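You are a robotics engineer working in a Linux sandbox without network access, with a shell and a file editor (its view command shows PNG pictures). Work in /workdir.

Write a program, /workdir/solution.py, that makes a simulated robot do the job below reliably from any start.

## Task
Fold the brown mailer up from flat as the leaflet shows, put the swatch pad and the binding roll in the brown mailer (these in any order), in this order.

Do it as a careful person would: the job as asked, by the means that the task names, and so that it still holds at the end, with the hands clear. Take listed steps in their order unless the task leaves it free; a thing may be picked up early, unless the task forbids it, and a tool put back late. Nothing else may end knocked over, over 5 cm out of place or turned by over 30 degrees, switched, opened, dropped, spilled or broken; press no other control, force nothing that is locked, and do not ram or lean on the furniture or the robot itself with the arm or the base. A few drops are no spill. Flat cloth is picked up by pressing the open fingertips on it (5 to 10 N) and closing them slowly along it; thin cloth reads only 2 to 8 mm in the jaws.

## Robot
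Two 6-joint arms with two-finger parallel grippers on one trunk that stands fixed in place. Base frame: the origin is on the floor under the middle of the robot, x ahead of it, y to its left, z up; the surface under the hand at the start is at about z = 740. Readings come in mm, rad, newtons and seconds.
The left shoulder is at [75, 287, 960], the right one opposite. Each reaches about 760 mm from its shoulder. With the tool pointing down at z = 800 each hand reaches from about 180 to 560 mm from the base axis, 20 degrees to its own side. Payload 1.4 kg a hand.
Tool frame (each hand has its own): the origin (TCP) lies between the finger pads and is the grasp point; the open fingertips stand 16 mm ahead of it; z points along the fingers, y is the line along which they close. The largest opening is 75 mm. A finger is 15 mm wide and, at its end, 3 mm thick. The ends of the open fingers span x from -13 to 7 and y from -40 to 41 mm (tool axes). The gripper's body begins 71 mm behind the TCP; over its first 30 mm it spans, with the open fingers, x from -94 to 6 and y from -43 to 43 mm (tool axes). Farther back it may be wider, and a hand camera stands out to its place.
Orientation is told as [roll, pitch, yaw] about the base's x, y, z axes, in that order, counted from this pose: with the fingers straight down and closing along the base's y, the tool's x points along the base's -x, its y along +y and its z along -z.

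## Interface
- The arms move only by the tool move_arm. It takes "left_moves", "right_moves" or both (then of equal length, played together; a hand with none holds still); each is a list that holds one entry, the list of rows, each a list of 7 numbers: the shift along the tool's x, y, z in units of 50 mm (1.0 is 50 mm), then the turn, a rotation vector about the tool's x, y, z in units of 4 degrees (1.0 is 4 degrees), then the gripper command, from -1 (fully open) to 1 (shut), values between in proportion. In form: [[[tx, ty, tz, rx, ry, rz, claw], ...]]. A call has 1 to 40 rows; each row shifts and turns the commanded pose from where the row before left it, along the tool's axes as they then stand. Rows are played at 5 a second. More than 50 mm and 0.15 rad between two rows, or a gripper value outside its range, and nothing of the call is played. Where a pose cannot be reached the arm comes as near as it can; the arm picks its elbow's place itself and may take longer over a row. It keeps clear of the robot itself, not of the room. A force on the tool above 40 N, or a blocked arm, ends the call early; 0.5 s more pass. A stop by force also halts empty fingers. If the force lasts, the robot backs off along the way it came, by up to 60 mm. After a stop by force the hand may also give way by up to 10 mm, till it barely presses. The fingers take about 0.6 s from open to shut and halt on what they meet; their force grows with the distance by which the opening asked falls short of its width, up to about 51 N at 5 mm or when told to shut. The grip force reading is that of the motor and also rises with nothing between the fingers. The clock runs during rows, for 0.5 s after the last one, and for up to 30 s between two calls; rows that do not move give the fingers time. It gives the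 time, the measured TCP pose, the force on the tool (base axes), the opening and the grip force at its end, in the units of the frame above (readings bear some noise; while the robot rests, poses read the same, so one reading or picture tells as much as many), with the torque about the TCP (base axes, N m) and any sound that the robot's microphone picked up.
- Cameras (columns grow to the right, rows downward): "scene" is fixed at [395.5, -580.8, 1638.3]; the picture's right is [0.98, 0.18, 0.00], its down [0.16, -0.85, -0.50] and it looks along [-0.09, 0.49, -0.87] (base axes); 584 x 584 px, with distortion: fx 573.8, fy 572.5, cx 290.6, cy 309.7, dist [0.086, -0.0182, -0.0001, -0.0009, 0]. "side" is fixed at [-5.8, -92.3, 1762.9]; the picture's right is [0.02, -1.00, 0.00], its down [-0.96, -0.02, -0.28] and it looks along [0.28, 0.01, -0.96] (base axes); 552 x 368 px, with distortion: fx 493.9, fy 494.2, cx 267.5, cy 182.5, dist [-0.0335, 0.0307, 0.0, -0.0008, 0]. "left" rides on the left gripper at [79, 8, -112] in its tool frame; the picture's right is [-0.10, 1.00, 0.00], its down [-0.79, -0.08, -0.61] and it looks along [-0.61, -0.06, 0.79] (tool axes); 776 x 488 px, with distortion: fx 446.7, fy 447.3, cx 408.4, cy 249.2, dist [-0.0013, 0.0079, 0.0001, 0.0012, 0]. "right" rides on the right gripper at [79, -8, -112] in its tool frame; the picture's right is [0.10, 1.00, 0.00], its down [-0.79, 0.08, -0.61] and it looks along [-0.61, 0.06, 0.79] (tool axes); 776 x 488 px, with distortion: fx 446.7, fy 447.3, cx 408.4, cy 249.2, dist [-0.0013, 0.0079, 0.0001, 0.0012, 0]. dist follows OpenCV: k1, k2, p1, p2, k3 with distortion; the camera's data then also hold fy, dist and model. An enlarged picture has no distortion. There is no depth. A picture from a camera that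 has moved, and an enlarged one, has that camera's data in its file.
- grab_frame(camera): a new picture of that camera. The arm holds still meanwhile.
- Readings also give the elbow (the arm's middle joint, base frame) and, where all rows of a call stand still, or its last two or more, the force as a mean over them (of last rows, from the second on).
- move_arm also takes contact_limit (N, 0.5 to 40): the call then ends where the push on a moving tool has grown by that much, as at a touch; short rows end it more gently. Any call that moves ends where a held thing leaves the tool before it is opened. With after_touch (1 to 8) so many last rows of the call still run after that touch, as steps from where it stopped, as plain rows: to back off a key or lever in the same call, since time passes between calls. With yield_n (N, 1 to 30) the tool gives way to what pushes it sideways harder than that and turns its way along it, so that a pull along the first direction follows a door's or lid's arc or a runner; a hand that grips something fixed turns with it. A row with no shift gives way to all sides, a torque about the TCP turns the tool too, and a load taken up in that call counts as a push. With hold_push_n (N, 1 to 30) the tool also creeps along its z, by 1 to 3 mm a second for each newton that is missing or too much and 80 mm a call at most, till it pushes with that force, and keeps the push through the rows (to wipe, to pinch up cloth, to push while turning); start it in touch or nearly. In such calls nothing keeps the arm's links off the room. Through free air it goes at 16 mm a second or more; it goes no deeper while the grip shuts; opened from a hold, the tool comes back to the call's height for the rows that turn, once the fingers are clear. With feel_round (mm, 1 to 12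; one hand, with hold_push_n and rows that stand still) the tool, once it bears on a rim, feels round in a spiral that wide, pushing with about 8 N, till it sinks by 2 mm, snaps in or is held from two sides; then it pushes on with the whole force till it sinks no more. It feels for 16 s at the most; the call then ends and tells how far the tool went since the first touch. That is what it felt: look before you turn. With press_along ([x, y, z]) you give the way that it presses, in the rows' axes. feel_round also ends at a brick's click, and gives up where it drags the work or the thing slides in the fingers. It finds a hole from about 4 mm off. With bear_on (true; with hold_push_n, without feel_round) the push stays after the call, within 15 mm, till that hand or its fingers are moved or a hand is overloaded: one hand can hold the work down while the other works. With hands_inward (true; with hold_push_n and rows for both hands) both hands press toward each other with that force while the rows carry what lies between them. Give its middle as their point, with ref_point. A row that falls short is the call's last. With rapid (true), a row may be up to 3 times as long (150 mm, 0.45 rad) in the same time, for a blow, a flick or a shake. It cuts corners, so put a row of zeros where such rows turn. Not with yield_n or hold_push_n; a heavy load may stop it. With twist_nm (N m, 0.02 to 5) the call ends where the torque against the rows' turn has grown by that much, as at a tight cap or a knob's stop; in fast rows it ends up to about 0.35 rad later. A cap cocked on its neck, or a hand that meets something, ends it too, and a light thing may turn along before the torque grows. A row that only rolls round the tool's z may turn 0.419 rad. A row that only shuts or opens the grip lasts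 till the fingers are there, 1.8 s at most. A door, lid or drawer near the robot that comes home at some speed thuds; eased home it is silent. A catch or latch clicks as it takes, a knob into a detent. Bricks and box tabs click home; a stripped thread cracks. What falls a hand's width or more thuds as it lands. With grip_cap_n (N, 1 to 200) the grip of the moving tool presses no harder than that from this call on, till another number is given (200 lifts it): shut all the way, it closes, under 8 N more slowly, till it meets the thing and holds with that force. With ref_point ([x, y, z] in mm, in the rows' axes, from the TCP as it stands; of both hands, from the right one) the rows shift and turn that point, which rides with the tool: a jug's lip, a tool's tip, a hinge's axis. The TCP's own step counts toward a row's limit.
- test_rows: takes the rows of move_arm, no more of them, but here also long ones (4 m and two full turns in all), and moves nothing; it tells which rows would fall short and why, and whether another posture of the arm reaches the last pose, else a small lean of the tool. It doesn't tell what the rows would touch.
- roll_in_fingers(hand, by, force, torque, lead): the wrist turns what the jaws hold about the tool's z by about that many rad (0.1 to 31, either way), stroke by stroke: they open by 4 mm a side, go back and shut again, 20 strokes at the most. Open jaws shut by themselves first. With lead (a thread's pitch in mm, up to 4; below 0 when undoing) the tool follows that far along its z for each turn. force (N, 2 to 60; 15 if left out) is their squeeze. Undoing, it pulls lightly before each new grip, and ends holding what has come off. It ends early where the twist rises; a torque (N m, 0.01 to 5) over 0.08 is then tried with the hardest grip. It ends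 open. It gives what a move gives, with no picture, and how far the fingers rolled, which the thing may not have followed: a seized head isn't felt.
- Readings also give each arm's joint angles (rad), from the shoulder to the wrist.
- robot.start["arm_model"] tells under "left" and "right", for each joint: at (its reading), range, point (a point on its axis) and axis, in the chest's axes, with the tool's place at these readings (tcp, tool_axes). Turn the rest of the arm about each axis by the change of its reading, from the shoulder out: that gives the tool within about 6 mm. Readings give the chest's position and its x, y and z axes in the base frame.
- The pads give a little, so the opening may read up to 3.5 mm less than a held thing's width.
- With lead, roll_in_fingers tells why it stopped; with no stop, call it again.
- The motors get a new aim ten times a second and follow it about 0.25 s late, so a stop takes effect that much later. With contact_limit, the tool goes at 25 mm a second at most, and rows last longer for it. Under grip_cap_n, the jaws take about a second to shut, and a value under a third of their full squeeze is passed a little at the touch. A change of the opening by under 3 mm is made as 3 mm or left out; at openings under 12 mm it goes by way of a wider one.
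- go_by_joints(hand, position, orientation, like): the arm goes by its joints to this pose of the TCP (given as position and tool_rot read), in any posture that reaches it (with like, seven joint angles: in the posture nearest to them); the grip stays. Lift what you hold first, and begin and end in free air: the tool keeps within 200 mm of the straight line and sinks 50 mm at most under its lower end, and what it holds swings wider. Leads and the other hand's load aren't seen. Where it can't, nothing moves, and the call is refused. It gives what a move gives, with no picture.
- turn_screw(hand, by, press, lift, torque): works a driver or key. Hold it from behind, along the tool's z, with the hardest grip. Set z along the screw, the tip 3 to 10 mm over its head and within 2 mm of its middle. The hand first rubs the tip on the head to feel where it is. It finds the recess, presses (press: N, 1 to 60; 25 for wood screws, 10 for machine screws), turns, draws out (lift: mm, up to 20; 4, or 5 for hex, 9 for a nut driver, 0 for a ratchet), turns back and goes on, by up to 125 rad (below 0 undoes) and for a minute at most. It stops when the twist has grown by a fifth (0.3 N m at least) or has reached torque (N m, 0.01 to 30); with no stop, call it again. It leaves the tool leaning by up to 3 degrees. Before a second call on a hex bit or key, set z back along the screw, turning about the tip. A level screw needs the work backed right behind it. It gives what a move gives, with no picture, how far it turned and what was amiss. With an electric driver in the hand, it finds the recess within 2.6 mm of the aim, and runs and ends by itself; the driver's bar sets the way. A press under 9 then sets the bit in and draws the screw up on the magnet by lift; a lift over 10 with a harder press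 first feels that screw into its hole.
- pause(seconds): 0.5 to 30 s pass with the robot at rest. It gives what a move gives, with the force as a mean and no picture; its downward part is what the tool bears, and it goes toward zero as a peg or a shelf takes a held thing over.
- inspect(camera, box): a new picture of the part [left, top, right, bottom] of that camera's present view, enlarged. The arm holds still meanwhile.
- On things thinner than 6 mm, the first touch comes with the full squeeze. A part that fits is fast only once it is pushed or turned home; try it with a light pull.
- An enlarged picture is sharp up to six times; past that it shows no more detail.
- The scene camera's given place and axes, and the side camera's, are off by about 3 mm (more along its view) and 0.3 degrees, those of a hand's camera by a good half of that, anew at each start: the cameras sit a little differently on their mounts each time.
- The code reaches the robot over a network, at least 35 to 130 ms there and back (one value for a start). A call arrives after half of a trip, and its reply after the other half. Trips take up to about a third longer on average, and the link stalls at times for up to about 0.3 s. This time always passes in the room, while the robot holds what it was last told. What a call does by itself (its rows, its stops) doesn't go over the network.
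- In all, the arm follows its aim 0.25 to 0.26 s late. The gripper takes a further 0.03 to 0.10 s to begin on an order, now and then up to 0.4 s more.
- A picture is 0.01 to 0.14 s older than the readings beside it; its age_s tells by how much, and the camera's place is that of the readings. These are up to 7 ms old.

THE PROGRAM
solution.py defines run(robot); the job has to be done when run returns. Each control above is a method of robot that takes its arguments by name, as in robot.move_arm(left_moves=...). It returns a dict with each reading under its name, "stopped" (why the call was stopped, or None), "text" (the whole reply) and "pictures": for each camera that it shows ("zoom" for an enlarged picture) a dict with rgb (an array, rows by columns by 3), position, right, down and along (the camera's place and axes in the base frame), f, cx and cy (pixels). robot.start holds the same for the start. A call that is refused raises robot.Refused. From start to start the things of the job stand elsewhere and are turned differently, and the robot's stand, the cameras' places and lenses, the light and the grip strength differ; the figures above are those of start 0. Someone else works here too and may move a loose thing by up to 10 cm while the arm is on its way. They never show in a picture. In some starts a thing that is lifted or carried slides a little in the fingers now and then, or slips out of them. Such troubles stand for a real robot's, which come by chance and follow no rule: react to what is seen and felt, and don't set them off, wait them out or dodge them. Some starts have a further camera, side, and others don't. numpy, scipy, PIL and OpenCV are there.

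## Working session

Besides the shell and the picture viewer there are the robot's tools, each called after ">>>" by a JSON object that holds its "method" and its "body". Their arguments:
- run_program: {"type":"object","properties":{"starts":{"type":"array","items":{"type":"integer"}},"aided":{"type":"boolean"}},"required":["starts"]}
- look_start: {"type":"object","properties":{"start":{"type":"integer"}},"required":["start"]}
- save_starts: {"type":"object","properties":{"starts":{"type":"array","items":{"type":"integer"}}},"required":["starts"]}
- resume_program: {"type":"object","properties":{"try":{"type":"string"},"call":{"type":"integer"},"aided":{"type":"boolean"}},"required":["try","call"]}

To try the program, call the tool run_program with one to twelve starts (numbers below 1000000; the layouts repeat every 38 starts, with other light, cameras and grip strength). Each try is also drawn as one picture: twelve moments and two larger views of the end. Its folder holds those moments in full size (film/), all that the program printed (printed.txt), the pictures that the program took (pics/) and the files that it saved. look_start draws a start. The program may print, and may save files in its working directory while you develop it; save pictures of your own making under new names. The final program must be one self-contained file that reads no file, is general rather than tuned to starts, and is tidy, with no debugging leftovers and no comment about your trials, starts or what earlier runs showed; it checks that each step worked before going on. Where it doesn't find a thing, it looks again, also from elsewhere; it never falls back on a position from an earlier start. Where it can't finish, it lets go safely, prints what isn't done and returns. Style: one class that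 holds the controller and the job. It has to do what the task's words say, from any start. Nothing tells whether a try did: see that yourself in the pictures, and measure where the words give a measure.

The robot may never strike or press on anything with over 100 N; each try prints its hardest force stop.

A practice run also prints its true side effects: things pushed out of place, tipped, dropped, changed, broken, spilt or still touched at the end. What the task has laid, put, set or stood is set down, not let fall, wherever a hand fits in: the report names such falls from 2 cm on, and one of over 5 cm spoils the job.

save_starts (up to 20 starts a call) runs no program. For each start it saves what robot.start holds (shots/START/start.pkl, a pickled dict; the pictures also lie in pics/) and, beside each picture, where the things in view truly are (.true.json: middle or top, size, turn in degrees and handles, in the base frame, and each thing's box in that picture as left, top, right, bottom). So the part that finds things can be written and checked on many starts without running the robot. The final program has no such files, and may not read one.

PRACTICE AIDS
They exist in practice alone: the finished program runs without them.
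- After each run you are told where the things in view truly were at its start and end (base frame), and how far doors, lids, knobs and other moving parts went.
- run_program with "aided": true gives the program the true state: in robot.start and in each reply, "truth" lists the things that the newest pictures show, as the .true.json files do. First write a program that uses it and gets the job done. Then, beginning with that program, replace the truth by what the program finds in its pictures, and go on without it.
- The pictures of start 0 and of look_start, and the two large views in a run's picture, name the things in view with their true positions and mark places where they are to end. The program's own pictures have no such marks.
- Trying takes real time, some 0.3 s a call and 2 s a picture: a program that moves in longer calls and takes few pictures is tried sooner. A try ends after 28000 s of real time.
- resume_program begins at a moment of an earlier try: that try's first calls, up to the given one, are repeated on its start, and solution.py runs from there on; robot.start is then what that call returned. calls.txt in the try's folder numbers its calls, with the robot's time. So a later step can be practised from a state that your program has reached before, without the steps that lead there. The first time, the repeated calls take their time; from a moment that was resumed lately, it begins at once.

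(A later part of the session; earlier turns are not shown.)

```bash
cd /workdir; cat src/c_see.py src/d_job.py
```

```text
    # ---- Seeing

    def picture(self, camera):
        return self.robot.grab_frame(camera=camera)['pictures'][camera]

    def shoot(self, hand):
        """The arm's posture, and a picture of the hand's camera placed in the tool's frame."""
        view = view_of(self.picture(hand))
        position, axes = self.mount[hand]
        turn = view.axes.T @ axes
        return (self.posture(hand, view.position - turn @ position, turn, self.push[hand]),
                view._replace(position=position, axes=axes))

    def sight(self, hand, shot, errors=None):
        """The view of a shot, from where the camera truly was."""
        errors = self.errors[hand] if errors is None else errors
        place, turn = self.corrected(hand, shot[0], errors)
        mount = nudged(shot[1], errors[24:])
        return mount._replace(position=place + turn @ mount.position, axes=mount.axes @ turn.T)

    def within_reach(self, hand, step):
        """The step, drawn lower or toward the hand's shoulder as far as its reach asks."""
        origin, axes, _ = self.frame(hand)
        home = ((self.shoulder(hand) + (150, 0, 0) - origin) @ axes - step.point) * (1, 1, 0)
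        for back in np.arange(0, 1, 0.05):
            for height in (step.point[2], min(step.point[2], 130)):
                nearer = step._replace(point=vec(*step.point[:2], height) + back * home)
                if self.room(hand, [nearer]) > 20 and chest_gap(*self.target(hand, nearer)) > -10:
                    return nearer
        raise Trouble(f'the {hand} hand cannot get above the mailer')

    def find_blank(self):
        """The blank's rough pose: from the fixed cameras if they show it, else from the hands."""
        def best_of(pictures):
            return max((seek_mailer(view_of(picture), vec(360, 100, 0), {}, 230, 60)
                        for picture in pictures), key=lambda found: found[1])

        pose, score = best_of(picture for name, picture in self.robot.start['pictures'].items()
                              if name not in HANDS)
        for v in (260, 120):
            if score > 0.25:
                break
            self.pose = vec(360, 0, 0)
            self.play({hand: self.swing(hand, Step((-60, v, 230), tool(-35))) for hand in HANDS})
            pose, score = best_of(map(self.picture, ('scene', *HANDS)))
        if score < 0.15:
            raise Trouble('the flat mailer is not to be seen')
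        return pose

    def survey(self):
        """Views the blank from many postures, to learn its pose and both arms' errors."""
        blank = self.find_blank()
        self.pose = vec(max(blank[0], 380), blank[1], np.clip(blank[2], 5, 15))
        shots = []
        for point, turn in SURVEY:
            step = Step(point, tool(*turn))
            self.play({hand: self.swing(hand, self.within_reach(hand, step)) for hand in HANDS})
            shots += [(hand, self.shoot(hand)) for hand in HANDS]
        fits = [align(seek_camera(self.sight(hand, shot), blank), blank, {}, (3, 15), (0, 0), {},
                      (20, 12, 6, 3)) for hand, shot in shots]
        blank = self.calibrate(blank, shots, [fit.edges for fit in fits])
        edges = [find_edges(self.sight(hand, shot), blank, {}, 5) for hand, shot in shots]
        self.pose = self.calibrate(blank, shots, edges)
        return [self.sight(hand, shot) for hand, shot in shots]

    def calibrate(self, blank, shots, edges):
        """Fits both arms' errors and the blank's pose to the edges found in the shots."""
        used = [(hand, shot, found) for (hand, shot), found in zip(shots, edges)
                if len(found.chosen) > 50]
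        if min(sum(hand == each for each, _, _ in used) for hand in HANDS) < 5:
            raise Trouble('the hands do not see enough of the blank')
        doubt = np.r_[20, 20, 3, ARM_ERRORS, ARM_ERRORS]

        def unpack(x):
            return blank + (x * doubt)[:3], dict(zip(HANDS, np.split((x * doubt)[3:], 2)))

        def misses(x):
            pose, errors = unpack(x)
            return 0.3 * np.concatenate([x] + [
                misfit(self.sight(hand, shot, errors[hand]), pose, {}, found)
                for hand, shot, found in used])

        start = np.r_[0, 0, 0, self.errors['left'], self.errors['right']] / doubt
        result = least_squares(misses, start, loss='soft_l1', f_scale=0.3, max_nfev=15)
        if np.median(abs(result.fun[len(doubt):])) > 0.3 * 2.5:
            raise Trouble('the pictures of the blank do not agree')
        pose, self.errors = unpack(result.x)
        for hand in HANDS:
            self.aim[hand] = self.true_pose(hand)
        return pose

    def look(self, hand, *creases, locate=True, far=0):
        """Brings these creases' angles, and the mailer's pose, up to date from a new picture."""
        view = self.sight(hand, self.shoot(hand))
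        fit = read_mailer(view, self.pose, self.angles, creases)
        agreed = agreement(*fit[:3])
        if locate and agreed < 0.6:
            pose = seek_mailer(view, self.pose, self.angles, max(far, 30), 30)[0]
            other = read_mailer(view, pose, self.angles, creases)
            if agreement(*other[:3]) > max(agreed + 0.2, 0.7):
                fit = other
            if not far and np.linalg.norm(fit.pose - self.pose) > 15:
                raise Trouble('the mailer has moved')
        self.angles.update({crease: fit.angles[crease] for crease in creases})
        if locate and len(fit.edges.chosen) > 25:
            self.pose = fit.pose
            self.angles.update({wall: fit.angles[wall] for wall in ('front', 'back')
                                if fit.angle_doubt.get(wall, 9) < 1.5})
        return fit

    # ---- Trying and checking

    def park(self, hand):
        self.travel(hand, self.within_reach(hand, OVERVIEW))

    def review(self, hand, *creases):
        """Looks at the whole mailer from the hand's parking place."""
        self.park(hand)
        self.look(hand, *creases, far=120)

    def withdraw(self, hand):
        """Lets go, and draws the hand back along its fingers and up."""
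        self.take_stock(hand)
        if self.reading[f'{hand}_finger_force'] > 5 and self.width(hand) > 2:
            self.grip(hand, min(self.width(hand) + 14, JAWS), grip_cap_n=200)
        origin, axes, _ = self.frame(hand)
        for back, height in ((45, 70), (25, 120)):
            point = self.tip(hand) - back * self.aim[hand][1][:, 2] @ axes
            with suppress(Trouble):
                self.move(hand, Step(np.maximum(point, (-999, -999, height)), speed=15))

    def bend(self, hand, crease, least, action, *details):
        """Repeats an action till a crease is seen to stay at that angle at least."""
        for _ in range(4):
            try:
                action(hand, *details)
            except Trouble as trouble:
                self.note(f'TROUBLE {trouble}')
                self.withdraw(hand)
                self.review(hand, crease)
            if self.angles[crease] >= least:
                return
            self.note(f'RETRY {crease}')
        raise Trouble(f'the crease of the {crease} panel does not stay folded')

    def hold(self, hand, spot, turn, opening=50, pull=(0, 0)):
        """Pins the mailer's floor to the table with the fingertips."""
        point = vec(*spot, CARD + 2)
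        self.travel(hand, Step(point + (-30, 10, 85), tool(*turn), opening))
        self.land(hand, Step(point, tool(*turn)))
        point, wanted, down = self.tip(hand), 19 if opening else 15, 14
        for _ in range(4):
            self.move(hand, Step(point, push=(*pull, -down), rows=3))
            self.note('hold')
            if abs(self.bearing(hand) - wanted) < 3:
                break
            down += np.clip(wanted - self.bearing(hand), -6, 6)

    def unhold(self, hand):
        origin, axes, _ = self.frame(hand)
        place, turn = self.aim[hand]
        point = (place + turn @ TIP - origin) @ axes
        self.move(hand, Step(point, rows=4), Step(point + 8 * UP, speed=5),
                  Step(point + (-30, 10, 85)))
        self.park(hand)

    # ---- Front and back wall

    def crease_wall(self, hand, wall):
        """Breaks a wall's crease: one finger stands on the blank, the other lifts the rim."""
        s, v, lean, height, top = (1, 113, -7, 55.5, 35) if wall == 'back' else (-1, 65, 0, 58, 33)
        rest = np.radians(max(self.angles.get(wall, 0), 0))
        ahead, rim = 71 + s - height * np.cos(rest), height * np.sin(rest)
        level, offset = np.degrees(np.arcsin(rim / 71)) + 2.5, np.zeros(3)

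        def step(roll, squeeze=None, push=(0, 0), above=0):
            sin, cos = np.sin(np.radians(roll)), np.cos(np.radians(roll))
            gap = JAWS if squeeze is None else ahead * cos - 1.5 + np.sqrt(
                height ** 2 - (min(rim, 4) + ahead * sin) ** 2)
            return Step(vec(s * (64 - ahead - above * sin), v, CARD + 2 + above * cos) + offset,
                        tool(-90, -s * roll, lean), gap - (squeeze or 0),
                        (-s * push[0], 0, -push[1]), (0, -s * gap / 2, 16), rows=3)

        def standing():
            return self.tip(hand, (0, -s * self.width(hand) / 2, 16))

        def regulated(down, wanted):
            return down + np.clip(wanted - self.bearing(hand), -5, 5)

        def feel_for_rim(down):
            """Dips the far finger bit by bit till it catches; gives the roll and the opening."""
            catches = 0
            for roll in np.arange(level, level - 11, -1.2):
                stood = standing()
                self.move(hand, step(roll, None, (0, down)), step(roll, 9, (0, down)),
                          step(roll, 9, (0, down))._replace(rows=2), grip_cap_n=15)
                self.note(f'probe{roll:.1f} {standing()}')
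                caught = self.width(hand) * (self.width(hand) > self.opening[hand] + 2.5
                                             and self.reading[f'{hand}_finger_force'] > 8)
                catches += caught > 0
                if catches == 2 + (rim > 3) or s * (standing() - stood)[0] > 4.5:
                    break
            return roll, caught

        self.travel(hand, step(level, above=80))
        self.look(hand)
        spot = step(level).point
        for attempt in range(8):
            self.move(hand, step(level, above=12), step(level)._replace(speed=4),
                      step(level, None, (0, 10)))
            down = 10 + np.clip(0.8 * (25 - self.bearing(hand)), -5, 14)
            self.move(hand, step(level, None, (0, down)))
            self.note(f'down {level:.0f} {standing()}')
            stood, down = standing(), regulated(down, 25)
            if abs(spot - stood)[0] < 2.5 and abs(spot - stood)[1] < 6:
                first, caught = feel_for_rim(down)
                if caught > 64.5:
                    break
                spot[0] = stood[0] - s * (5 if caught else 4 * (-1) ** attempt)
            self.move(hand, Step(self.tip(hand), None, self.width(hand) + 3, rows=3),
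                      Step(self.tip(hand) + 12 * UP, speed=6))
            offset += 0.8 * (spot - stood) * (1, 1, 0)
        else:
            raise Trouble(f'the finger does not catch the rim of the {wall} wall')
        for roll in np.linspace(first, top, 8):
            down = regulated(down, 28)
            self.move(hand, step(roll, 18, (min(6 + max(roll, 0) / 5, 10), down)), grip_cap_n=21)
            self.note(f'roll{roll:.0f} {standing()}')
            if self.width(hand) < 54:
                break
        self.wait(4)
        self.move(hand, step(roll, None, (0, 6)), step(15, None, (0, 3)), step(15, above=80))
        self.grip(hand, JAWS, grip_cap_n=200)
        self.angles[wall] = 14
        self.look(hand, wall, far=60) if wall == 'back' else self.review(hand, wall)

    def overfold(self, hand, wall, v):
        """Presses a wall on till its ears bear on the blank, and waits till its crease has set."""
        s = 1 if wall == 'back' else -1
        _, axes, mirror = self.frame(hand)
        turn = axes.T @ self.aim[hand][1] @ mirror
        for angle, force in ((136, 6), (142, 8), (146, 10), (149, 12), (149, 12)):
            u, _, z = self.tip(hand)
            radius = np.clip(np.hypot(u - 64 * s, z), 34, 54)
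            point = touch([wall], {wall: angle}, (s * (64 + radius), v), turn)
            outward, _, normal = fold({wall: angle})[wall][0].T
            self.move(hand, Step(point, push=force * normal + s * outward * (44 - radius) / 4,
                                 speed=3, rows=3))
            self.note(f'over{angle}')
        self.wait(15)
        self.angles.update({wall: 88, **{f'{side} {wall} ear': -20 - 8 * s for side in HANDS}})

    def lift_lid(self, hand):
        """Takes the lid's wing between the open fingers and swings the back wall up with it."""
        def under(angle, push=2, out=0, above=0):
            # Wall angle, the tool's yaw, roll and twist.
            yaw, roll, twist = blend(angle, [(10, 38, 68, 10), (35, 32, 76, 25), (50, 28, 75, 38),
                                             (70, 20, 68, 52), (90, 14, 62, 65), (120, 15, 62, 72)])
            turn, shift = fold({'back': angle})['back']
            return Step(turn @ (198 - out / 2, 142 + out, 0) + shift + above * UP,
                        tool(yaw, roll) @ spin((0, 0, twist)), JAWS, push * turn[:, 2],
                        (5.5, JAWS / 2, -24), 12)

        self.review(hand)
        first = max(self.angles['back'] - 4, 9.5)
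        self.travel(hand, under(first, 0, 50, 80))
        self.move(hand, under(first, 0, 48, 10), under(first, 0, 42), under(first, 0))
        self.note('under')
        self.move(hand, *map(under, np.linspace(first + 8, 120, 12)))
        self.note('lift')
        self.wait(4)
        self.move(hand, *(under(angle, 0) for angle in range(110, 50, -10)), under(55, 0, 55))
        self.angles['back'] = 60
        self.look(hand, 'back', locate=False)

    def raise_back_wall(self, hand):
        def behind(angle, push=1.5, out=0):
            # Wall angle, the tool's yaw, roll and lean, the spot of the card under the tip.
            *turn, u, v = blend(angle, [(45, 35, 52, 0, 200, 108), (70, 25, 45, 0, 200, 108),
                                        (90, 10, 30, 5, 190, 102), (110, -20, 22, 8, 150, 80),
                                        (125, -55, 22, 10, 112, 62), (132, -70, 22, 10, 108, 60)])
            turn, normal = tool(*turn), fold({'back': angle})['back'][0][:, 2]
            point = touch(['back', 'lid', 'left wing'], {'back': angle}, (u, v), turn)
            return Step(point + (0, out, 0), turn, 0, push * normal, speed=12)

        first = self.angles['back'] - 8
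        self.travel(hand, behind(first, 0, 56))
        self.move(hand, behind(first, 0), *map(behind, np.linspace(first + 5, 132, 16)))
        self.overfold(hand, 'back', 60)
        self.move(hand, *(behind(angle, 0) for angle in range(140, 70, -5)), behind(75, 0, 62))
        self.travel(hand, Step((0, 210, 150), tool(-30, 10, 15)))
        self.look(hand, 'back')

    @staticmethod
    def behind_front_wall(angle, push=3):
        turn, normal = tool(-90, -20, 31), fold({'front': angle})['front'][0][:, 2]
        return Step(touch(['front'], {'front': angle}, (-108, 67), turn), turn, 0, push * normal,
                    speed=10)

    def raise_front_wall(self, hand):
        behind = self.behind_front_wall
        self.review(hand, 'front')
        first = self.angles['front']
        self.travel(hand, Step((-135, 80, 100), behind(0).turn, 0))
        low = max(self.land(hand, Step(vec(-136, 67, 0), behind(0).turn)), -1) + 2.5
        self.note(f'land {low:.1f}')
        self.move(hand, Step((-136, 67, low), rows=3))
        for u, push in ((-124, 0), (-120, 1), (-116, 3), (-115, 5)):
            self.move(hand, behind(30, push)._replace(point=vec(u, 67, low), rows=3))
        self.note('under')
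        self.follow(hand, *([behind(angle, 5) for angle in range(last - 15, last + 1, 5)]
                            for last in (45, 70, 90, 110, 130)))
        self.overfold(hand, 'front', 67)
        self.move(hand, *(behind(angle, 0) for angle in range(140, 60, -10)), Step((-95, 90, 100)))
        self.review(hand, 'front')

    def square_front_wall(self, hand):
        """Pushes the front wall upright again, so that its ears sink below the sides' tops."""
        behind = self.behind_front_wall
        above = self.within_reach(hand, Step(behind(62).point + (0, 25, 70), behind(62).turn, 0))
        self.travel(hand, above)
        self.move(hand, behind(62, 0))
        self.follow(hand, [behind(80, 0), behind(97)], [behind(97)], [behind(97)])
        self.wait(3)
        self.move(hand, behind(75, 0), above)
        self.angles['front'] = 85
        self.review(hand, 'front')

    # ---- Ears

    def fold_ear(self, hand, wall):
        name, ear, s = f'{hand} {wall} ear', f'left {wall} ear', 1 if wall == 'back' else -1
        table = EAR_PATHS[hand, wall]

        def on_ear(angle, push=3):
            *turn, along, up = blend(angle, table)
            turn, angles = tool(*turn), {wall: self.angles[wall], ear: angle}
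            return Step(touch([ear], angles, (s * (64 + up), 100 + along), turn), turn, 0,
                        push * fold(angles)[ear][0][:, 2], speed=10)

        first = table[0][0]
        if wall == 'back':
            self.travel(hand, drawn_back(on_ear(first, 0), 95, 25))
            self.look(hand, name)
            first = min(first, self.angles[name] - 16)
        else:
            self.travel(hand, drawn_back(on_ear(first, 0), 35, 60))
        self.move(hand, drawn_back(on_ear(first, 0), 30, 10), on_ear(first, 0))
        self.note('behind')
        self.follow(hand, *([on_ear(last - 12), on_ear(last)] for last in range(-12, 140, 24)),
                    [on_ear(146)], [on_ear(153)], [on_ear(155)])
        self.wait(12)
        self.note('held')
        end = on_ear(72, 0)
        self.move(hand, *(on_ear(angle, 0) for angle in (145, 130, 115, 100, 85)), end,
                  drawn_back(end, 50, 10), self.within_reach(hand, drawn_back(end, 75, 35)))
        self.angles[name] = 90
        if wall == 'back':
            self.look(hand, name, locate=False)
        self.review(hand, *[name] * (wall == 'front'))

    # ---- Side walls

    def side_step(self, hand, v, z, roll, opening, finger=0, push=(0, 0), shift=0, **more):
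        """A step across a side wall, with the least lean toward the robot that the reach allows."""
        for lean in range(14, 52, 3):
            u = -15 + (lean - 14) / 2
            if self.room(hand, [Step((u, *spot), tool(0, 0, lean))
                                for spot in ((92, 66), (92, 10), (66, 66))]) > 15:
                break
        return Step(vec(u + shift, v, z + 5.5 * np.sin(np.radians(lean))), tool(0, roll, lean),
                    opening, vec(0, *push), (0, finger * opening / 2, 16), **more)

    def raise_side(self, hand):
        """Bends a side up off the table by its rim, gets a finger under it and swings it up."""
        def step(v, z, roll, *push, **more):
            return self.side_step(hand, v, z, roll, JAWS, 1, push or (0, 0), **more)

        self.travel(hand, step(225, 90, 12))
        self.look(hand)
        table = max(self.land(hand, step(236, 0, 12)), -3)
        self.move(hand, step(236, table, 12, 0, -6))
        for _ in range(4):
            self.move(hand, step(225, table, 12, -11, -7, speed=2, rows=3))
            self.note(f'rim {table:.1f}')
            if abs(self.bearing(hand) - 7) < 3:
                break
            table += (self.bearing(hand) - 7) / 5
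        low = self.tip(hand)[2]
        for z in (4, 12, 22, 31, 38, 43, 47, 50, 53, 56):
            self.move(hand, step(163 + np.sqrt(62 ** 2 - z ** 2), table + z, 12,
                                 -max(9 - z / 16, 6.5), 0, rows=2))
            self.note(f'lift{z}')
            if self.tip(hand)[2] > low + 45.5:
                break
        self.wait(4)
        self.note('held')
        self.move(hand, step(222, 42, 20, speed=8), step(245, 35, 38, speed=10))
        self.note('free')
        table = self.land(hand, step(240, 0, 38))
        self.move(hand, step(238, table + 4, 38, rows=3), step(214, table + 4, 38, -2, 0, speed=4))
        self.note(f'under {table:.1f}')
        if self.tip(hand, (0, JAWS / 2, 16))[1] > 219:
            self.move(hand, step(238, table + 5, 38, speed=6))
            raise Trouble('the finger does not get under the side')
        self.move(hand, *(step(v, z, 38, speed=8)
                          for v, z in ((210, 16), (190, 42), (166, 62), (133, 79), (102, 88))))
        self.note('up')
        self.wait(5)
        self.move(hand, step(150, 78, 38, speed=12), step(215, 60, 38, speed=14), step(235, 95, 38))
        self.angles.update({f'{hand} outer': 44, f'{hand} top': 10, f'{hand} inner': 4})
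        self.review(hand, f'{hand} outer')

    def trace(self, hand, finger, *path):
        """Leads a fingertip across a side: each entry is its v and z, roll, opening and push."""
        for v, z, roll, opening, *push in path:
            self.move(hand, self.side_step(hand, v, z, roll, opening, finger, push, speed=7, rows=3))
            self.note(f'{v},{z}')

    def crease_top(self, hand):
        """Breaks a side's top crease over the ears, and folds it on with the side leaning out."""
        step = partial(self.side_step, hand)
        self.travel(hand, step(230, 92, 40, 13, 1))
        self.move(hand, step(205, 55, 45, 13, -1))
        self.trace(hand, -1, (160, 64, 42, 13, -1, 0), (128, 82, 36, 13, -2, 0),
                   (101, 89, 30, 13, -3, 0), (86, 85, 20, 13, -3, -2), (76, 77, 10, 13, -2, -3),
                   (93, 75, 10, 13, 0, -3), (107, 68, 10, 13, 1, -3), (119, 58, 10, 13, 1, -3),
                   (129, 47, 10, 13, 0, -3))
        self.wait(5)
        self.note('held')
        self.trace(hand, -1, (145, 62, 15, 13, 0, 0), (175, 70, 25, 13, 0, 0))
        self.angles.update({f'{hand} outer': 35, f'{hand} top': 60, f'{hand} inner': 8})

    def roll_side(self, hand):
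        """Pushes a side upright between the open fingertips and rolls its inner wall over."""
        step = partial(self.side_step, hand)
        self.move(hand, step(185, 115, 45, self.opening[hand], -1), step(175, 66, 50, 66, -1, rows=4))
        self.trace(hand, -1, (150, 66, 50, 66, 0, 0), (122, 74, 50, 64, -1, 0),
                   (104, 77, 50, 57, -2, 0), (86, 76, 46, 50, -3, 0), (68, 70, 34, 45, -4, -1),
                   (67, 59, 22, 43, -3, -4), (69, 43, 12, 37, -2, -4), (73, 30, 0, 33, -1, -2),
                   (85, 23, 0, 22, 0, 0))

    def pinch_side(self, hand):
        """Squeezes a side shut and draws its inner wall down, so that the tabs enter the slots."""
        for z in (18, 13, 11):
            self.move(hand, Step(self.tip(hand), push=-8 * UP, rows=2))
            self.grip(hand, 0, grip_cap_n=200)
            self.wait(1)
            self.note('pinch')
            if self.width(hand) < 11:
                break
            self.move(hand, Step(self.tip(hand), rows=2))
            self.grip(hand, self.width(hand) + 11)
            self.move(hand, self.side_step(hand, 99, z, 0, self.opening[hand], speed=5, rows=2))
        if not 6 < self.width(hand) < 11:
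            raise Trouble('the side is not between the fingers')
        clicks = self.clicks
        self.move(hand, Step(self.tip(hand), rows=2))
        self.grip(hand, 13)
        self.grip(hand, 6.5, grip_cap_n=26)
        self.note('regrip')
        for cap in (26, 22, 19, 17, 15, 13):
            if self.clicks >= clicks + 2 or self.tip(hand)[2] < 13:
                break
            self.move(hand, Step(self.tip(hand), push=-28 * UP, rows=3), grip_cap_n=cap)
            self.note(f'slide{cap}')
        self.move(hand, Step(self.tip(hand), rows=3))
        self.grip(hand, 26, grip_cap_n=200)
        self.move(hand, self.side_step(hand, 100, 78, 0, 26))

    def press_side(self, hand, shift):
        step = partial(self.side_step, hand, shift=shift)
        self.move(hand, step(100, 78, 0, 0, rows=4))
        self.land(hand, step(99, 62, 0, 0))
        for force in (14, 22):
            self.move(hand, Step(self.tip(hand), push=-force * UP, rows=3))
            self.note(f'press{force}')
        self.move(hand, step(99.5, 66, 0, 0, rows=3), step(100, 82, 0, 0))

    def close_side(self, hand):
        """Rolls a side shut and presses it down till both its tabs have clicked home."""
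        home = self.clicks + 2
        self.crease_top(hand)
        for _ in range(4):
            try:
                self.roll_side(hand)
                self.pinch_side(hand)
                self.press_side(hand, 0)
                if self.clicks == home - 1:
                    self.press_side(hand, 25)
                self.move(hand, self.side_step(hand, 130, 130, 10, 0))
            except Trouble as trouble:
                self.note(f'TROUBLE {trouble}')
                self.withdraw(hand)
            angles = (90, 90, 90) if self.clicks >= home else (50, 37, 70)
            self.angles.update(zip((f'{hand} outer', f'{hand} top', f'{hand} inner'), angles))
            self.review(hand)
            if self.clicks >= home:
                self.angles.update(front=88, back=88)
                return
            self.note('RETRY side')
        raise Trouble(f'the tabs of the {hand} side do not click home')
```

```bash
cd /workdir; cat src/e_pack.py src/harness.py src/fine.py
```

```text
    # ---- Finding and carrying the things

    def right_step(self, point, yaw, roll, lean, opening, **more):
        """A step of the right hand, for a point and a yaw in the base frame."""
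        origin, axes, _ = self.frame('right')
        return Step((point - origin) @ axes, tool(self.pose[2] - yaw, roll, lean), opening, **more)

    def grasp(self, name, pose, lean, twist=0, roll=0, slack=12):
        """The step at which the open fingers of the right hand stand round a thing at a pose."""
        _, width, height = THINGS[name]
        level = TABLE + height / 2 + 1 + CARD * self.in_box(pose) + abs(roll) / 2
        return self.right_step(vec(*pose[:2], level), pose[2] + twist, roll, lean, width + slack,
                               ref=(0, 0, 8))

    def in_box(self, pose):
        u, v, _ = (pose - self.pose) @ spin((0, 0, self.pose[2]))
        return abs(u) < 50 and abs(v) < 85

    def glance(self, names, centre, far):
        """Notes where the right hand now sees these things; gives the view and the scores."""
        view, scores = self.sight('right', self.shoot('right')), {}
        for name, least in names.items():
            pose, scores[name] = seek_thing(view, name, centre, far)
            self.saw(name, pose, scores[name])
            if scores[name] > least:
                self.things[name] = pose
        return view, scores

    def find_things(self, names, least_views=1):
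        """Looks over the table and into the mailer till these things are found; gives the views."""
        stands = [self.right_step(vec(x, self.pose[1] - far, TABLE + 170), yaw, 0, lean, JAWS)
                  for x, far, yaw, lean in LOOKOUTS]
        stands.insert(2 if self.angles else len(stands), BOX_VIEW)
        best, views = dict.fromkeys(names, 0.3), []
        for stand in stands:
            self.fly(stand)
            view, scores = self.glance(best, (390, self.pose[1] - 220), 310)
            best = {name: max(best[name], scores[name]) for name in names}
            views.append(view)
            if min(best.values()) > 0.6 and len(views) >= least_views:
                break
        for name in names:
            if best[name] <= 0.3:
                raise Trouble(f'the {name} is not to be seen')
        return views

    def footprint(self, name):
        return moved(FOOTPRINTS[name], self.things[name])

    def surroundings(self, but=None):
        """Points on all that stands up from the table, but for one thing."""
        card = card_points(self.pose, self.angles)
        return cKDTree(np.vstack(
            [card[card[:, 2] > TABLE + 8], piled(self.berth, (15, 35, 55))]
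            + [piled(self.footprint(name), (12, THINGS[name][2])) for name in THINGS if name != but]))

    def strain(self, hand, step, around, pose=None):
        """How near the hand comes to its reach, the chest or anything else, at and over a step."""
        balls, radii = hand_balls(step.opening)
        place, turn = self.target(hand, step, pose)
        room = min(self.inverse(hand, place + up * UP, turn)[1] for up in (0, 85))
        chest = chest_gap(place, turn)
        near = around.query(piled(place + balls @ turn.T, (0, 30, 60, 85)), distance_upper_bound=62)[0]
        gaps = vec(room / 2, chest, (near.reshape(4, -1) - radii).min())
        return (np.maximum(16 - gaps, 0) ** 2).sum() + 1000 * (room < 10 or chest < 3)

    def rate_spots(self, name, poses, taken, margin=22):
        """How badly a thing would fit at each pose, between these points and the table's edges."""
        points = np.array([moved(FOOTPRINTS[name][::2], pose) for pose in poses])
        slack = np.minimum(taken.query(points + 12 * UP, distance_upper_bound=margin)[0],
                           inset(self.table, points)).min(1)
        return np.maximum(margin - slack, 0) ** 2

    def free_spots(self, name, wish, needed, *wanted):
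        """The poses near a wished place at which a thing is out of the way, each with its cost."""
        poses = lattice((220, 10), (220, 10), (90, 30)) + (*wish[:2], 30)
        poses = poses[(poses[:, 0] > 215) & (poses[:, 2] < 120)
                      & (np.linalg.norm(poses[:, :2] - self.shoulder('right')[:2], axis=1) < 540)]
        costs = (np.linalg.norm(poses[:, :2] - wish[:2], axis=1) / 3
                 + 2.5 * self.rate_spots(name, poses, self.surroundings(name)))
        for weight, area in zip((4, 0.4), (needed, *wanted)):
            costs += weight * self.rate_spots(name, poses, cKDTree(area + 12 * UP), 16)
        return [(costs[best], poses[best]) for best in costs.argsort()[:250]]

    def box_spots(self, name):
        """Poses for a thing in the mailer, each with its cost; the roll goes in the far half."""
        spots = lattice((6, 6), (50 if name == PAD else 8, 8), (60, 15))
        spots += (-3, 0 if name == PAD else 50, 30)
        poses = spots @ spin((0, 0, self.pose[2])).T + self.pose
        costs = self.rate_spots(name, poses, self.surroundings(name))
        return [(costs[best], poses[best]) for best in costs.argsort()[:150]]

    def plan_carry(self, name, spots):
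        """The least awkward way to one of the spots: the hand's lean, its grip and the goal."""
        around, pose, plans = self.surroundings(name), self.things[name], []
        grips = list(product((0, -180), (0, -12, 12), (21, 13)) if name == PAD
                     else product(range(-60, 121, 15), [0], (21, 13)))
        for lean in (0, 12, 21, 29, 36):
            takes = [self.strain('right', self.grasp(name, pose, lean, twist, roll, slack), around)
                     + max(abs(pose[2] + twist - 30) - 80, 0) ** 2 / 4 + 5 * (abs(roll) + 21 - slack)
                     for twist, roll, slack in grips]
            puts = [cost + self.strain('right', self.grasp(name, goal, lean), around)
                    for cost, goal in spots]
            plans.append((min(takes) + min(puts) + lean, lean, grips[np.argmin(takes)],
                          spots[np.argmin(puts)][1]))
        cost, *plan = min(plans)
        self.note(f'plan {cost:.0f} {plan}')
        if cost >= 1000:
            raise Trouble(f'the {name} is out of reach')
        return plan

    def round_lid(self, start, end):
        """The steps that lead the right hand from one step to another, clear of a standing lid."""
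        def aside(step):
            u, v, z = step.point
            return [self.within_reach('right', step._replace(point=vec(u - 12 * (u < 20), out, z)))
                    for out in np.arange(v + 60, 280, 60) if u > -60]

        if self.angles.get('back', 0) < 45:
            return [end]
        return [*aside(start), *aside(end)[::-1], end]

    def fly(self, step):
        """Brings the empty right hand to a step, or as near to it as it reaches."""
        _, axes, mirror = self.frame('right')
        here = Step(self.tip('right'), axes.T @ self.aim['right'][1] @ mirror)
        self.travel('right', *self.round_lid(here, self.within_reach('right', step)))

    def approach(self, name, find_spots):
        """Brings the open hand over a thing; gives the steps that take and put it, and the goal."""
        for _ in range(4):
            lean, grip, goal = self.plan_carry(name, find_spots())
            believed = self.things[name]
            self.fly(drawn_back(self.grasp(name, believed, min(lean, 15), grip[0], 0, 21), 80, 10))
            if self.glance({name: 0.4}, believed, 120)[1][name] <= 0.4:
                self.find_things([name])
                continue
            change = self.things[name] - believed
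            change[2] = (change[2] + 90) % 180 - 90 if name == PAD else 0
            if np.linalg.norm(change) < 15:
                pose = vec(*self.things[name][:2], believed[2] + change[2])
                return self.grasp(name, pose, lean, *grip), self.grasp(name, goal, lean), goal
        raise Trouble(f'the hand does not get over the {name}')

    def set_down(self, step):
        """Lowers what the right hand holds till it stands, lets go and draws the hand away."""
        step = step._replace(opening=None)
        self.move('right', drawn_back(step, 0, 22)._replace(speed=15), carrying=True)
        higher = self.land('right', step)
        self.note(f'down {higher:.0f}')
        if higher > 15:
            raise Trouble('something is in the way')
        self.grip('right', self.width('right') + 12, grip_cap_n=200)
        self.move('right', drawn_back(step, 0, 30)._replace(speed=10), drawn_back(step, 0, 75))

    def carry(self, name, find_spots, height):
        """Takes a thing, lifts it that high, sets it down at a spot and looks if it lies there."""
        take, put, goal = self.approach(name, find_spots)
        start, end = (drawn_back(step, 0, height)._replace(opening=0) for step in (take, put))
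        there, back = self.round_lid(start, end), self.round_lid(end, start)
        self.move('right', drawn_back(take, 0, 40), take._replace(speed=8), take)
        self.note('at')
        if self.tip('right', take.ref)[2] > take.point[2] + 9:
            raise Trouble(f'the fingers have come down on the {name}')
        self.grip('right', 0, grip_cap_n=25)
        self.note('grip')
        if not 20 < self.width('right') < THINGS[name][1] + 8:
            raise Trouble(f'the {name} is not between the fingers')
        try:
            self.move('right', start._replace(speed=12), carrying=True)
            self.travel('right', *there, carrying=True)
            self.note('over')
            self.set_down(put)
        except Trouble:
            if self.opening['right'] == 0 and self.width('right') > 20:
                self.move('right', Step(vec(*self.tip('right')[:2], start.point[2])), carrying=True)
                self.travel('right', *back, carrying=True)
                self.set_down(take)
            raise
        self.things[name] = goal * (1, 1, name == PAD)
        self.move('right', self.within_reach('right', drawn_back(put, 60, 40)))
        if self.glance({name: 0.3}, goal, 40)[1][name] <= 0.3:
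            raise Trouble(f'the {name} is not where it was put')

    def try_carry(self, name, find_spots, height):
        try:
            self.carry(name, find_spots, height)
        except Trouble as trouble:
            self.note(f'TROUBLE {trouble}')
            self.grip('right', JAWS, grip_cap_n=200)
            self.withdraw('right')
            self.find_things(THINGS)

    # ---- Making room

    def way_to(self, goal):
        """The poses through which the mailer slides to a goal."""
        length = np.linalg.norm((goal - self.pose) * (1, 1, 3))
        return np.linspace(self.pose, goal, int(length / 15) + 2)[1:]

    def drawback(self, pose):
        """How badly a pose suits the folding, the way there included."""
        x, y, yaw = pose
        way = np.linspace(self.pose, pose, 4)[1:]
        reach = ((x - 417) / 14) ** 2 + ((y - 130) / 95) ** 4 + ((yaw - 8.5 - y / 70) / 4) ** 2
        clutter = (nearness(HIGH_SWEEP, pose, self.clutter, 15).sum()
                   + sum(nearness(BLANK, each, self.clutter, 8).sum() for each in way))
        overhang = np.maximum(12 - inset(self.table, moved(FOOTING, pose)), 0)
        in_the_way = sum(any(nearness(area, each, self.footprint(name), 9).any() for area, each
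                             in zip((BLANK, BLANK, LOW_SWEEP, SIDE_SWEEP), (*way, pose)))
                         for name in THINGS)
        return (reach + clutter / 25 + (overhang ** 2).sum() / 30 + in_the_way
                + np.linalg.norm((pose - self.pose) * (1, 1, 3)) / 300)

    def clear_way(self, needed, *wanted):
        """Moves the things off a needed area, and off a wanted one too if there is room."""
        for name in [*THINGS] * 3:
            def spots():
                return self.free_spots(name, self.things[name], needed, *wanted)

            blocking = cKDTree(needed).query(self.footprint(name))[0].min() < 8
            if blocking and spots()[0][0] < 700:
                self.try_carry(name, spots, 42)

    def slide(self, steps, goal):
        """Slides the mailer to a pose under the fingertips that stand on it at these steps."""
        orders, pushes = {hand: [] for hand in steps}, {}
        for hand, step in steps.items():
            course = self.target(hand, step, goal)[0] - self.target(hand, step)[0]
            pushes[hand] = 3 * course @ self.frame(hand)[1] / max(np.linalg.norm(course), 8) - 8 * UP
        for self.pose in (self.pose, *self.way_to(goal), goal):
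            for hand, step in steps.items():
                orders[hand] += self.straight(hand, [step._replace(push=pushes[hand])])
        self.play(orders)
        for _ in range(2):
            self.note('slid')
            for hand, step in steps.items():
                pushes[hand] += np.clip(self.lack(hand, step) * (1, 1, 0), -3, 3)
            self.play({hand: self.straight(hand, [step._replace(push=pushes[hand], rows=3)])
                       for hand, step in steps.items()})
        self.note('slid')

    def drag(self, goal):
        """Drags the flat blank to a pose with the shut fingers of both hands."""
        around = self.surroundings()
        options = [Step(vec(*spot, CARD + lean / 10), tool(yaw, 0, lean), 0) for spot in DRAG_SPOTS
                   for yaw in (0, -30, -60, -90) for lean in (10, 22, 34)]

        def awkwardness(hand, step):
            return sum(self.strain(hand, step, around, pose) - step.point[1] / 10 + 500 * (
                inset(self.table, self.frame(hand, pose)[0] + self.frame(hand, pose)[1] @ step.point)
                < 15) for pose in (self.pose, goal))

        steps = {hand: min(options, key=partial(awkwardness, hand)) for hand in HANDS}
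        self.note(f'drag {goal} {[(s.point, round(awkwardness(h, s))) for h, s in steps.items()]}')
        self.play({hand: self.swing(hand, drawn_back(step, 0, 75)) for hand, step in steps.items()})
        steps = {hand: drawn_back(step, 0, self.land(hand, step)) for hand, step in steps.items()}
        self.slide(steps, goal)
        self.play({hand: self.straight(hand, [step._replace(push=-5 * UP, rows=2),
                                              drawn_back(step, 0, 12)._replace(speed=6),
                                              drawn_back(step, 0, 80)])
                   for hand, step in steps.items()})
        self.play({hand: self.swing(hand, self.within_reach(hand, OVERVIEW)) for hand in HANDS})
        self.look('left', far=120)

    def make_room(self):
        """Learns where everything is, and brings the blank to where both hands can fold it."""
        views = self.survey()
        self.park('left')
        views += self.find_things(THINGS, 3)
        self.table, self.clutter, self.berth = map_table(
            views, np.vstack([moved(BLANK.data, self.pose), *map(self.footprint, THINGS)]))

    def place_blank(self):
        for attempt in range(5):
            goal = min(lattice((21, 7), (120, 10), (5, 2.5)) + (410, 135, 10.5), key=self.drawback)
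            self.note(f'pose {self.pose} {self.drawback(self.pose):.1f} goal {goal} {self.drawback(goal):.1f}')
            if self.drawback(self.pose) < self.drawback(goal) + 1.2 + attempt:
                return self.clear_way(moved(LOW_SWEEP.data, self.pose),
                                      moved(SIDE_SWEEP.data, self.pose))
            way = [moved(BLANK.data, pose) for pose in self.way_to(goal)]
            self.clear_way(np.vstack([*way, moved(LOW_SWEEP.data, goal)]),
                           moved(SIDE_SWEEP.data, goal))
            self.drag(goal)
        raise Trouble('the blank does not follow the fingers')

    # ---- The job

    def break_creases(self):
        self.park('right')
        self.bend('left', 'front', 12, self.crease_wall, 'front')
        self.hold('right', (-26, 55), (-100, -50, 8), 0)
        self.bend('left', 'back', 9, self.crease_wall, 'back')

    def lift_back(self):
        self.bend('left', 'back', 45, self.lift_lid)

    def raise_back(self):
        self.bend('left', 'back', 82, self.raise_back_wall)
        self.unhold('right')

    def raise_front(self):
        self.hold('left', (16, 40), (-10, 0, 34), pull=(-3, 0))
        self.bend('right', 'front', 76, self.raise_front_wall)

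    def fold_ears(self, hand):
        for wall in ('back', 'front'):
            self.bend(hand, f'{hand} {wall} ear', 72, self.fold_ear, wall)

    def fold_left_ears(self):
        self.unhold('left')
        self.hold('right', (15, 40), (-32, 0, 42))
        self.review('left')
        self.fold_ears('left')
        self.bend('left', 'front', 80, self.square_front_wall)

    def raise_right_side(self):
        self.unhold('right')
        self.hold('left', (8, 36), (-20, 0, 36))
        self.find_things(THINGS)
        self.clear_way(moved(SIDE_SWEEP.data, self.pose), moved(PACKING_ROOM, self.packing_pose()))
        self.fly(OVERVIEW)
        self.bend('right', 'right outer', 25, self.raise_side)

    def packing_pose(self):
        return vec(self.pose[0], min(self.pose[1], 115), self.pose[2])

    def hand_over(self):
        """Slides the box to where the right hand reaches into it, and takes the left hand away."""
        goal = self.packing_pose()
        if self.pose[1] > goal[1] + 15:
            self.clear_way(moved(PACKING_ROOM, goal))
            self.fly(Step((-70, 330, 150), OVERVIEW.turn))
            self.slide({'left': Step(vec(*self.tip('left')))}, goal)
        self.unhold('left')
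        self.look('left', far=120)
        self.travel('left', self.within_reach('left', Step((-70, 310, 170), OVERVIEW.turn)))
        self.review('right')

    def pack(self, name):
        """Puts a thing in the mailer; from an awkward place, by way of a handier one."""
        def spots():
            handy = self.free_spots(name, self.pose - (60, 230, 0), card_points(self.pose, self.angles))
            return self.box_spots(name) + [(cost + 400 * 3 ** attempt, pose) for cost, pose in handy]

        for attempt in range(6):
            self.try_carry(name, spots, 82)
            if self.in_box(self.things[name]):
                return
        raise Trouble(f'the {name} does not get into the mailer')

    def leave(self):
        """Takes the right hand clear, and looks whether both things lie in the mailer."""
        self.travel('right', self.within_reach('right', BOX_VIEW))
        self.glance(dict.fromkeys(THINGS, 0.3), self.pose, 110)

    def steps(self):
        return {'finding the mailer and the things': self.make_room,
                'placing the blank': self.place_blank,
                'breaking the creases of the front and back wall': self.break_creases,
                'lifting the lid': self.lift_back,
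                'raising the back wall': self.raise_back,
                'raising the front wall': self.raise_front,
                'folding the right ears in': partial(self.fold_ears, 'right'),
                'folding the left ears in': self.fold_left_ears,
                'raising the left side': partial(self.bend, 'left', 'left outer', 25, self.raise_side),
                'locking the left side': partial(self.close_side, 'left'),
                'raising the right side': self.raise_right_side,
                'locking the right side': partial(self.close_side, 'right'),
                'bringing the box into reach': self.hand_over,
                **{f'packing the {name}': partial(self.pack, name) for name in THINGS},
                'checking the contents': self.leave}

    def stages(self):
        return list(self.steps().values())

    def note(self, text):
        pass

    def saw(self, *a):
        pass
import pickle, glob, builtins, time, traceback, os
np.set_printoptions(precision=1,suppress=True,linewidth=200)
def print(*a):
    with open('notes.txt','a') as f: builtins.print(*a,file=f)
TN={'tuck flap':'tuck','front wall':'front','back wall':'back','lid':'lid'}
for _s in HANDS:
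    for _n,_k in [('outer wall','outer'),('wall top','top'),('inner wall','inner'),('front ear','front ear'),('back ear','back ear'),('lid wing','wing')]: TN[f'{_s} {_n}']=f'{_s} {_k}'
MID={'floor':(0,0),'back':(92.9,0),'front':(-92.9,0),'lid':(184.3,0)}
for _s,_k in SIDE.items(): MID.update({_s+' back ear':(91.8,128.4*_k),_s+' front ear':(-91.8,128.4*_k),_s+' inner':(0,196.4*_k),_s+' outer':(0,132.4*_k),_s+' top':(0,164.8*_k),_s+' wing':(186.1,113.4*_k)})
def short(n): return n if ' ' not in n else n[0].upper()+''.join(w[0] for w in n.split()[1:])
def truth_of(truth):
    C={};an={}
    for t in truth or []:
        if t['name'].startswith('brown') and 'centre' in t:
            n=TN.get(t['name'][13:],'floor');C[n]=t['centre']
            if 'now' in t: an[n]=t['now']
            if n=='floor': fl=t
    return C,an
def plain(x):
    if hasattr(x,'_fields'): return {'__nt':type(x).__name__,'v':[plain(a) for a in x]}
    if isinstance(x,dict): return {k:plain(v) for k,v in x.items()}
    if isinstance(x,(list,tuple)): return type(x)(plain(v) for v in x)
    return x.copy() if isinstance(x,np.ndarray) else x
def unplain(x):
    if isinstance(x,dict): return globals()[x['__nt']](*map(unplain,x['v'])) if '__nt' in x else {k:unplain(v) for k,v in x.items()}
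    if isinstance(x,(list,tuple)): return type(x)(unplain(v) for v in x)
    return x
class Spy:
    def __init__(s,robot): s.r=robot;s.start=robot.start;s.angles={};s.C={};s.T={};s.feed(robot.start)
    def feed(s,r):
        if r.get('truth'):
            s.C,an=truth_of(r['truth']);s.angles.update(an);s.T.update({t['name']:t for t in r['truth']})
        return r
    def pose(s):
        F=fold(s.angles);ks=[k for k in MID if k in s.C and abs((F[k][0]@vec(*MID[k],1.4)+F[k][1])[2]+740-s.C[k][2])<2.5]
        if len(ks)<3: return None
        a=np.array([(F[k][0]@vec(*MID[k],1.4)+F[k][1])[:2] for k in ks]);b=np.array([s.C[k][:2] for k in ks]);a0,b0=a-a.mean(0),b-b.mean(0)
        y=np.degrees(np.arctan2((a0[:,0]*b0[:,1]-a0[:,1]*b0[:,0]).sum(),(a0*b0).sum()))
        return np.r_[b.mean(0)-spin((0,0,y))[:2,:2]@a.mean(0),y]
    def __getattr__(s,n):
        f=getattr(s.r,n);return (lambda **k:s.feed(f(**k))) if callable(f) else f
class Dev(MailerJob):
    gauge=None;use_truth=False
    def __init__(s,robot):
        if robot.start['clock']>0: robot.start={**robot.start,**robot.pause(seconds=.5),'pictures':pickle.load(open('/workdir/shots/0/start.pkl','rb'))['pictures']}
        super().__init__(Spy(robot));s.log=[];s.states={};s.hand='left';s.seen={}
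    KEEP=('stages','lastpic','robot','reading','log','states','seen')
    def checkpoint(s,i):
        s.states[i]=dict({k:plain(v) for k,v in s.__dict__.items() if k not in s.KEEP and not callable(v)},_spy=(dict(s.robot.angles),dict(s.robot.T)),_clock=s.reading['clock'],_pos=[s.read_pose(h)[0] for h in HANDS])
        pickle.dump(s.states,open('states.pkl','wb'));print(f'== stage {i} at {s.reading["clock"]:.1f}')
    def restore(s,t0):
        for f in sorted(glob.glob('/workdir/runs/*/states.pkl'))[::-1]:
            S=pickle.load(open(f,'rb'))
            for i,d in sorted(S.items()):
                if abs(d['_clock']-t0)<2.5 and sum(np.linalg.norm(p-s.read_pose(h)[0]) for p,h in zip(d['_pos'],HANDS))<3:
                    s.__dict__.update({k:unplain(v) for k,v in d.items() if k[0]!='_' and k!='use_truth'});s.robot.angles={**d['_spy'][0],**s.robot.angles};s.robot.T={**d['_spy'][1],**s.robot.T}
                    s.order={h:Order(*o[:2],s.opening[h]) for h,o in s.order.items()};s.states={k:v for k,v in S.items() if k<i};print('resumed',f,i);return i
        raise SystemExit('no state')
    def picture(s,c):
        s.lastpic=super().picture(c);return s.lastpic
    def shoot(s,hand):
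        shot=super().shoot(hand);p=s.lastpic;v=s.sight(hand,shot)
        s.log.append(dict(cam=hand,pic=p,tag=f"{s.reading['clock']:.0f}",posture=shot[0],mount=shot[1][:2],view=v[:2],pose=s.pose.copy(),angles=dict(s.angles),tpose=s.tpose(),tangles=dict(s.robot.angles),T=dict(s.robot.T),clock=s.reading['clock'],reading={k:v for k,v in s.reading.items() if k not in('pictures','text','truth')}))
        return shot
    def tpose(s):
        t=s.robot.pose()
        return t if t is None or s.gauge is None else s.gauged(t)
    def gauged(s,t): return (t-s.gauge[0])@spin((0,0,s.gauge[1][2]-s.gauge[0][2])).T+s.gauge[1]
    def saw(s,name,pose,score):
        t=s.robot.T.get(name);e=''
        if t and s.gauge is not None:
            e=pose-s.gauged(vec(*t['centre'][:2],t.get('yaw',0)));e[2]=(e[2]+90)%180-90 if name==PAD else 0;e=f"err{e.round().astype(int)} z{t['centre'][2]:.0f}"+f" tilt{t.get('tilt')}"*bool(t.get('tilt'))
        print(f'   saw{len(s.log)-1} {name[-4:]} {pose.round().astype(int)} {score:.2f} {e}')
    def play(s,rows,**k):
        s.hand=list(rows)[0];super().play(rows,**k)
    def survey(s):
        t=time.process_time();r=super().survey();tp=s.robot.pose()
        if tp is not None: s.gauge=tp,s.pose.copy()
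        print('survey',s.pose,'gauge',None if tp is None else s.pose-tp,'cpu',round(time.process_time()-t));return r
    def note(s,text):
        h=s.hand;_,ax,_=s.frame(h);an=s.robot.angles;tp=s.tpose()
        ch=' '.join(f'{short(k)}={v:.0f}' for k,v in an.items() if abs(v-s.seen.get(k,0))>=1.5);s.seen.update({k:v for k,v in an.items() if abs(v-s.seen.get(k,0))>=1.5})
        mv='' if tp is None or np.abs((tp-s.pose)/(2.5,2.5,1)).max()<1 else f'M{np.r_[(tp-s.pose)[:2]@spin((0,0,tp[2]))[:2,:2],tp[2]-s.pose[2]].round().astype(int)}'
        if s.robot.C.get('floor',(0,0,0))[2]>743: mv+=f" UP{s.robot.C['floor'][2]-741:.0f}"
        err=(s.true_pose(h)[0]+s.true_pose(h)[1]@TIP-s.aim[h][0]-s.aim[h][1]@TIP)@ax
        f=lambda a:','.join(f'{x:.0f}' for x in a)
        o=vec(*s.reading[HANDS[h=='left']+'_wrist_force'])
        if np.linalg.norm(o)>28 or 8<np.linalg.norm(o)<11: mv+=f' H({f(o)})'
        print(f"[{s.reading['clock']:.0f}] {text}: {h[0]}({f(s.tip(h))}) e({f(err)}) F({f(vec(*s.reading[h+'_wrist_force'])@ax)}) g{s.width(h):.0f}/{s.reading[h+'_finger_force']:.0f} {ch} {mv} {'CLICK'*s.reading['text'].count('click')}".replace('-0,','0,').replace('-0)','0)'))
    def look(s,hand,*creases,**k):
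        f=super().look(hand,*creases,**k);s.hand=hand;s.log[-1].update(creases=creases,k=k);tp=s.tpose()
        s.note(f"look{len(s.log)-1} n{len(f.edges.chosen)} a{agreement(*f[:3]):.2f} "+' '.join(f'{short(c)}:{s.angles[c]:.0f}/{s.robot.angles.get(c,0):.0f}' for c in creases))
        return f
def run(robot):
    t0=robot.start['clock'];j=Dev(robot);first=j.restore(t0) if t0>0 else 0
    try:
        setup(j)
        for i,st in enumerate(j.stages()):
            if first<=i<=LAST: j.checkpoint(i);st()
        j.checkpoint(min(LAST+1,i+1))
    except Exception as e:
        tb=traceback.extract_tb(e.__traceback__);print('EXC',type(e).__name__,str(e)[:200],[f'{t.name}:{t.lineno}' for t in tb[1:]][:6])
        for j.hand in HANDS: j.note('end')
    pickle.dump(plain(j.log),open('log.pkl','wb'))
def use_fine(j):
    def fine(t):
        a=j.robot.angles;h=j.hand;_,ax,m=j.frame(h);R=ax.T@j.true_pose(h)[1]@m
        f=lambda a:','.join(f'{x:.0f}' for x in a)
        print(f"{t}({f(j.tip(h))})r{np.degrees(np.arcsin(-R[1,2])):.0f} F({f(vec(*j.reading[h+'_wrist_force'])@ax)}) g{j.width(h):.0f}/{j.reading[h+'_finger_force']:.0f} "+' '.join(f'{c}{a.get(k,0):.0f}' for c,k in zip(('o','t','i','fe','be','F','B'),(h+' outer',h+' top',h+' inner',h+' front ear',h+' back ear','front','back'))),'CLICK'*j.reading['text'].count('click'))
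    j.note=fine
```

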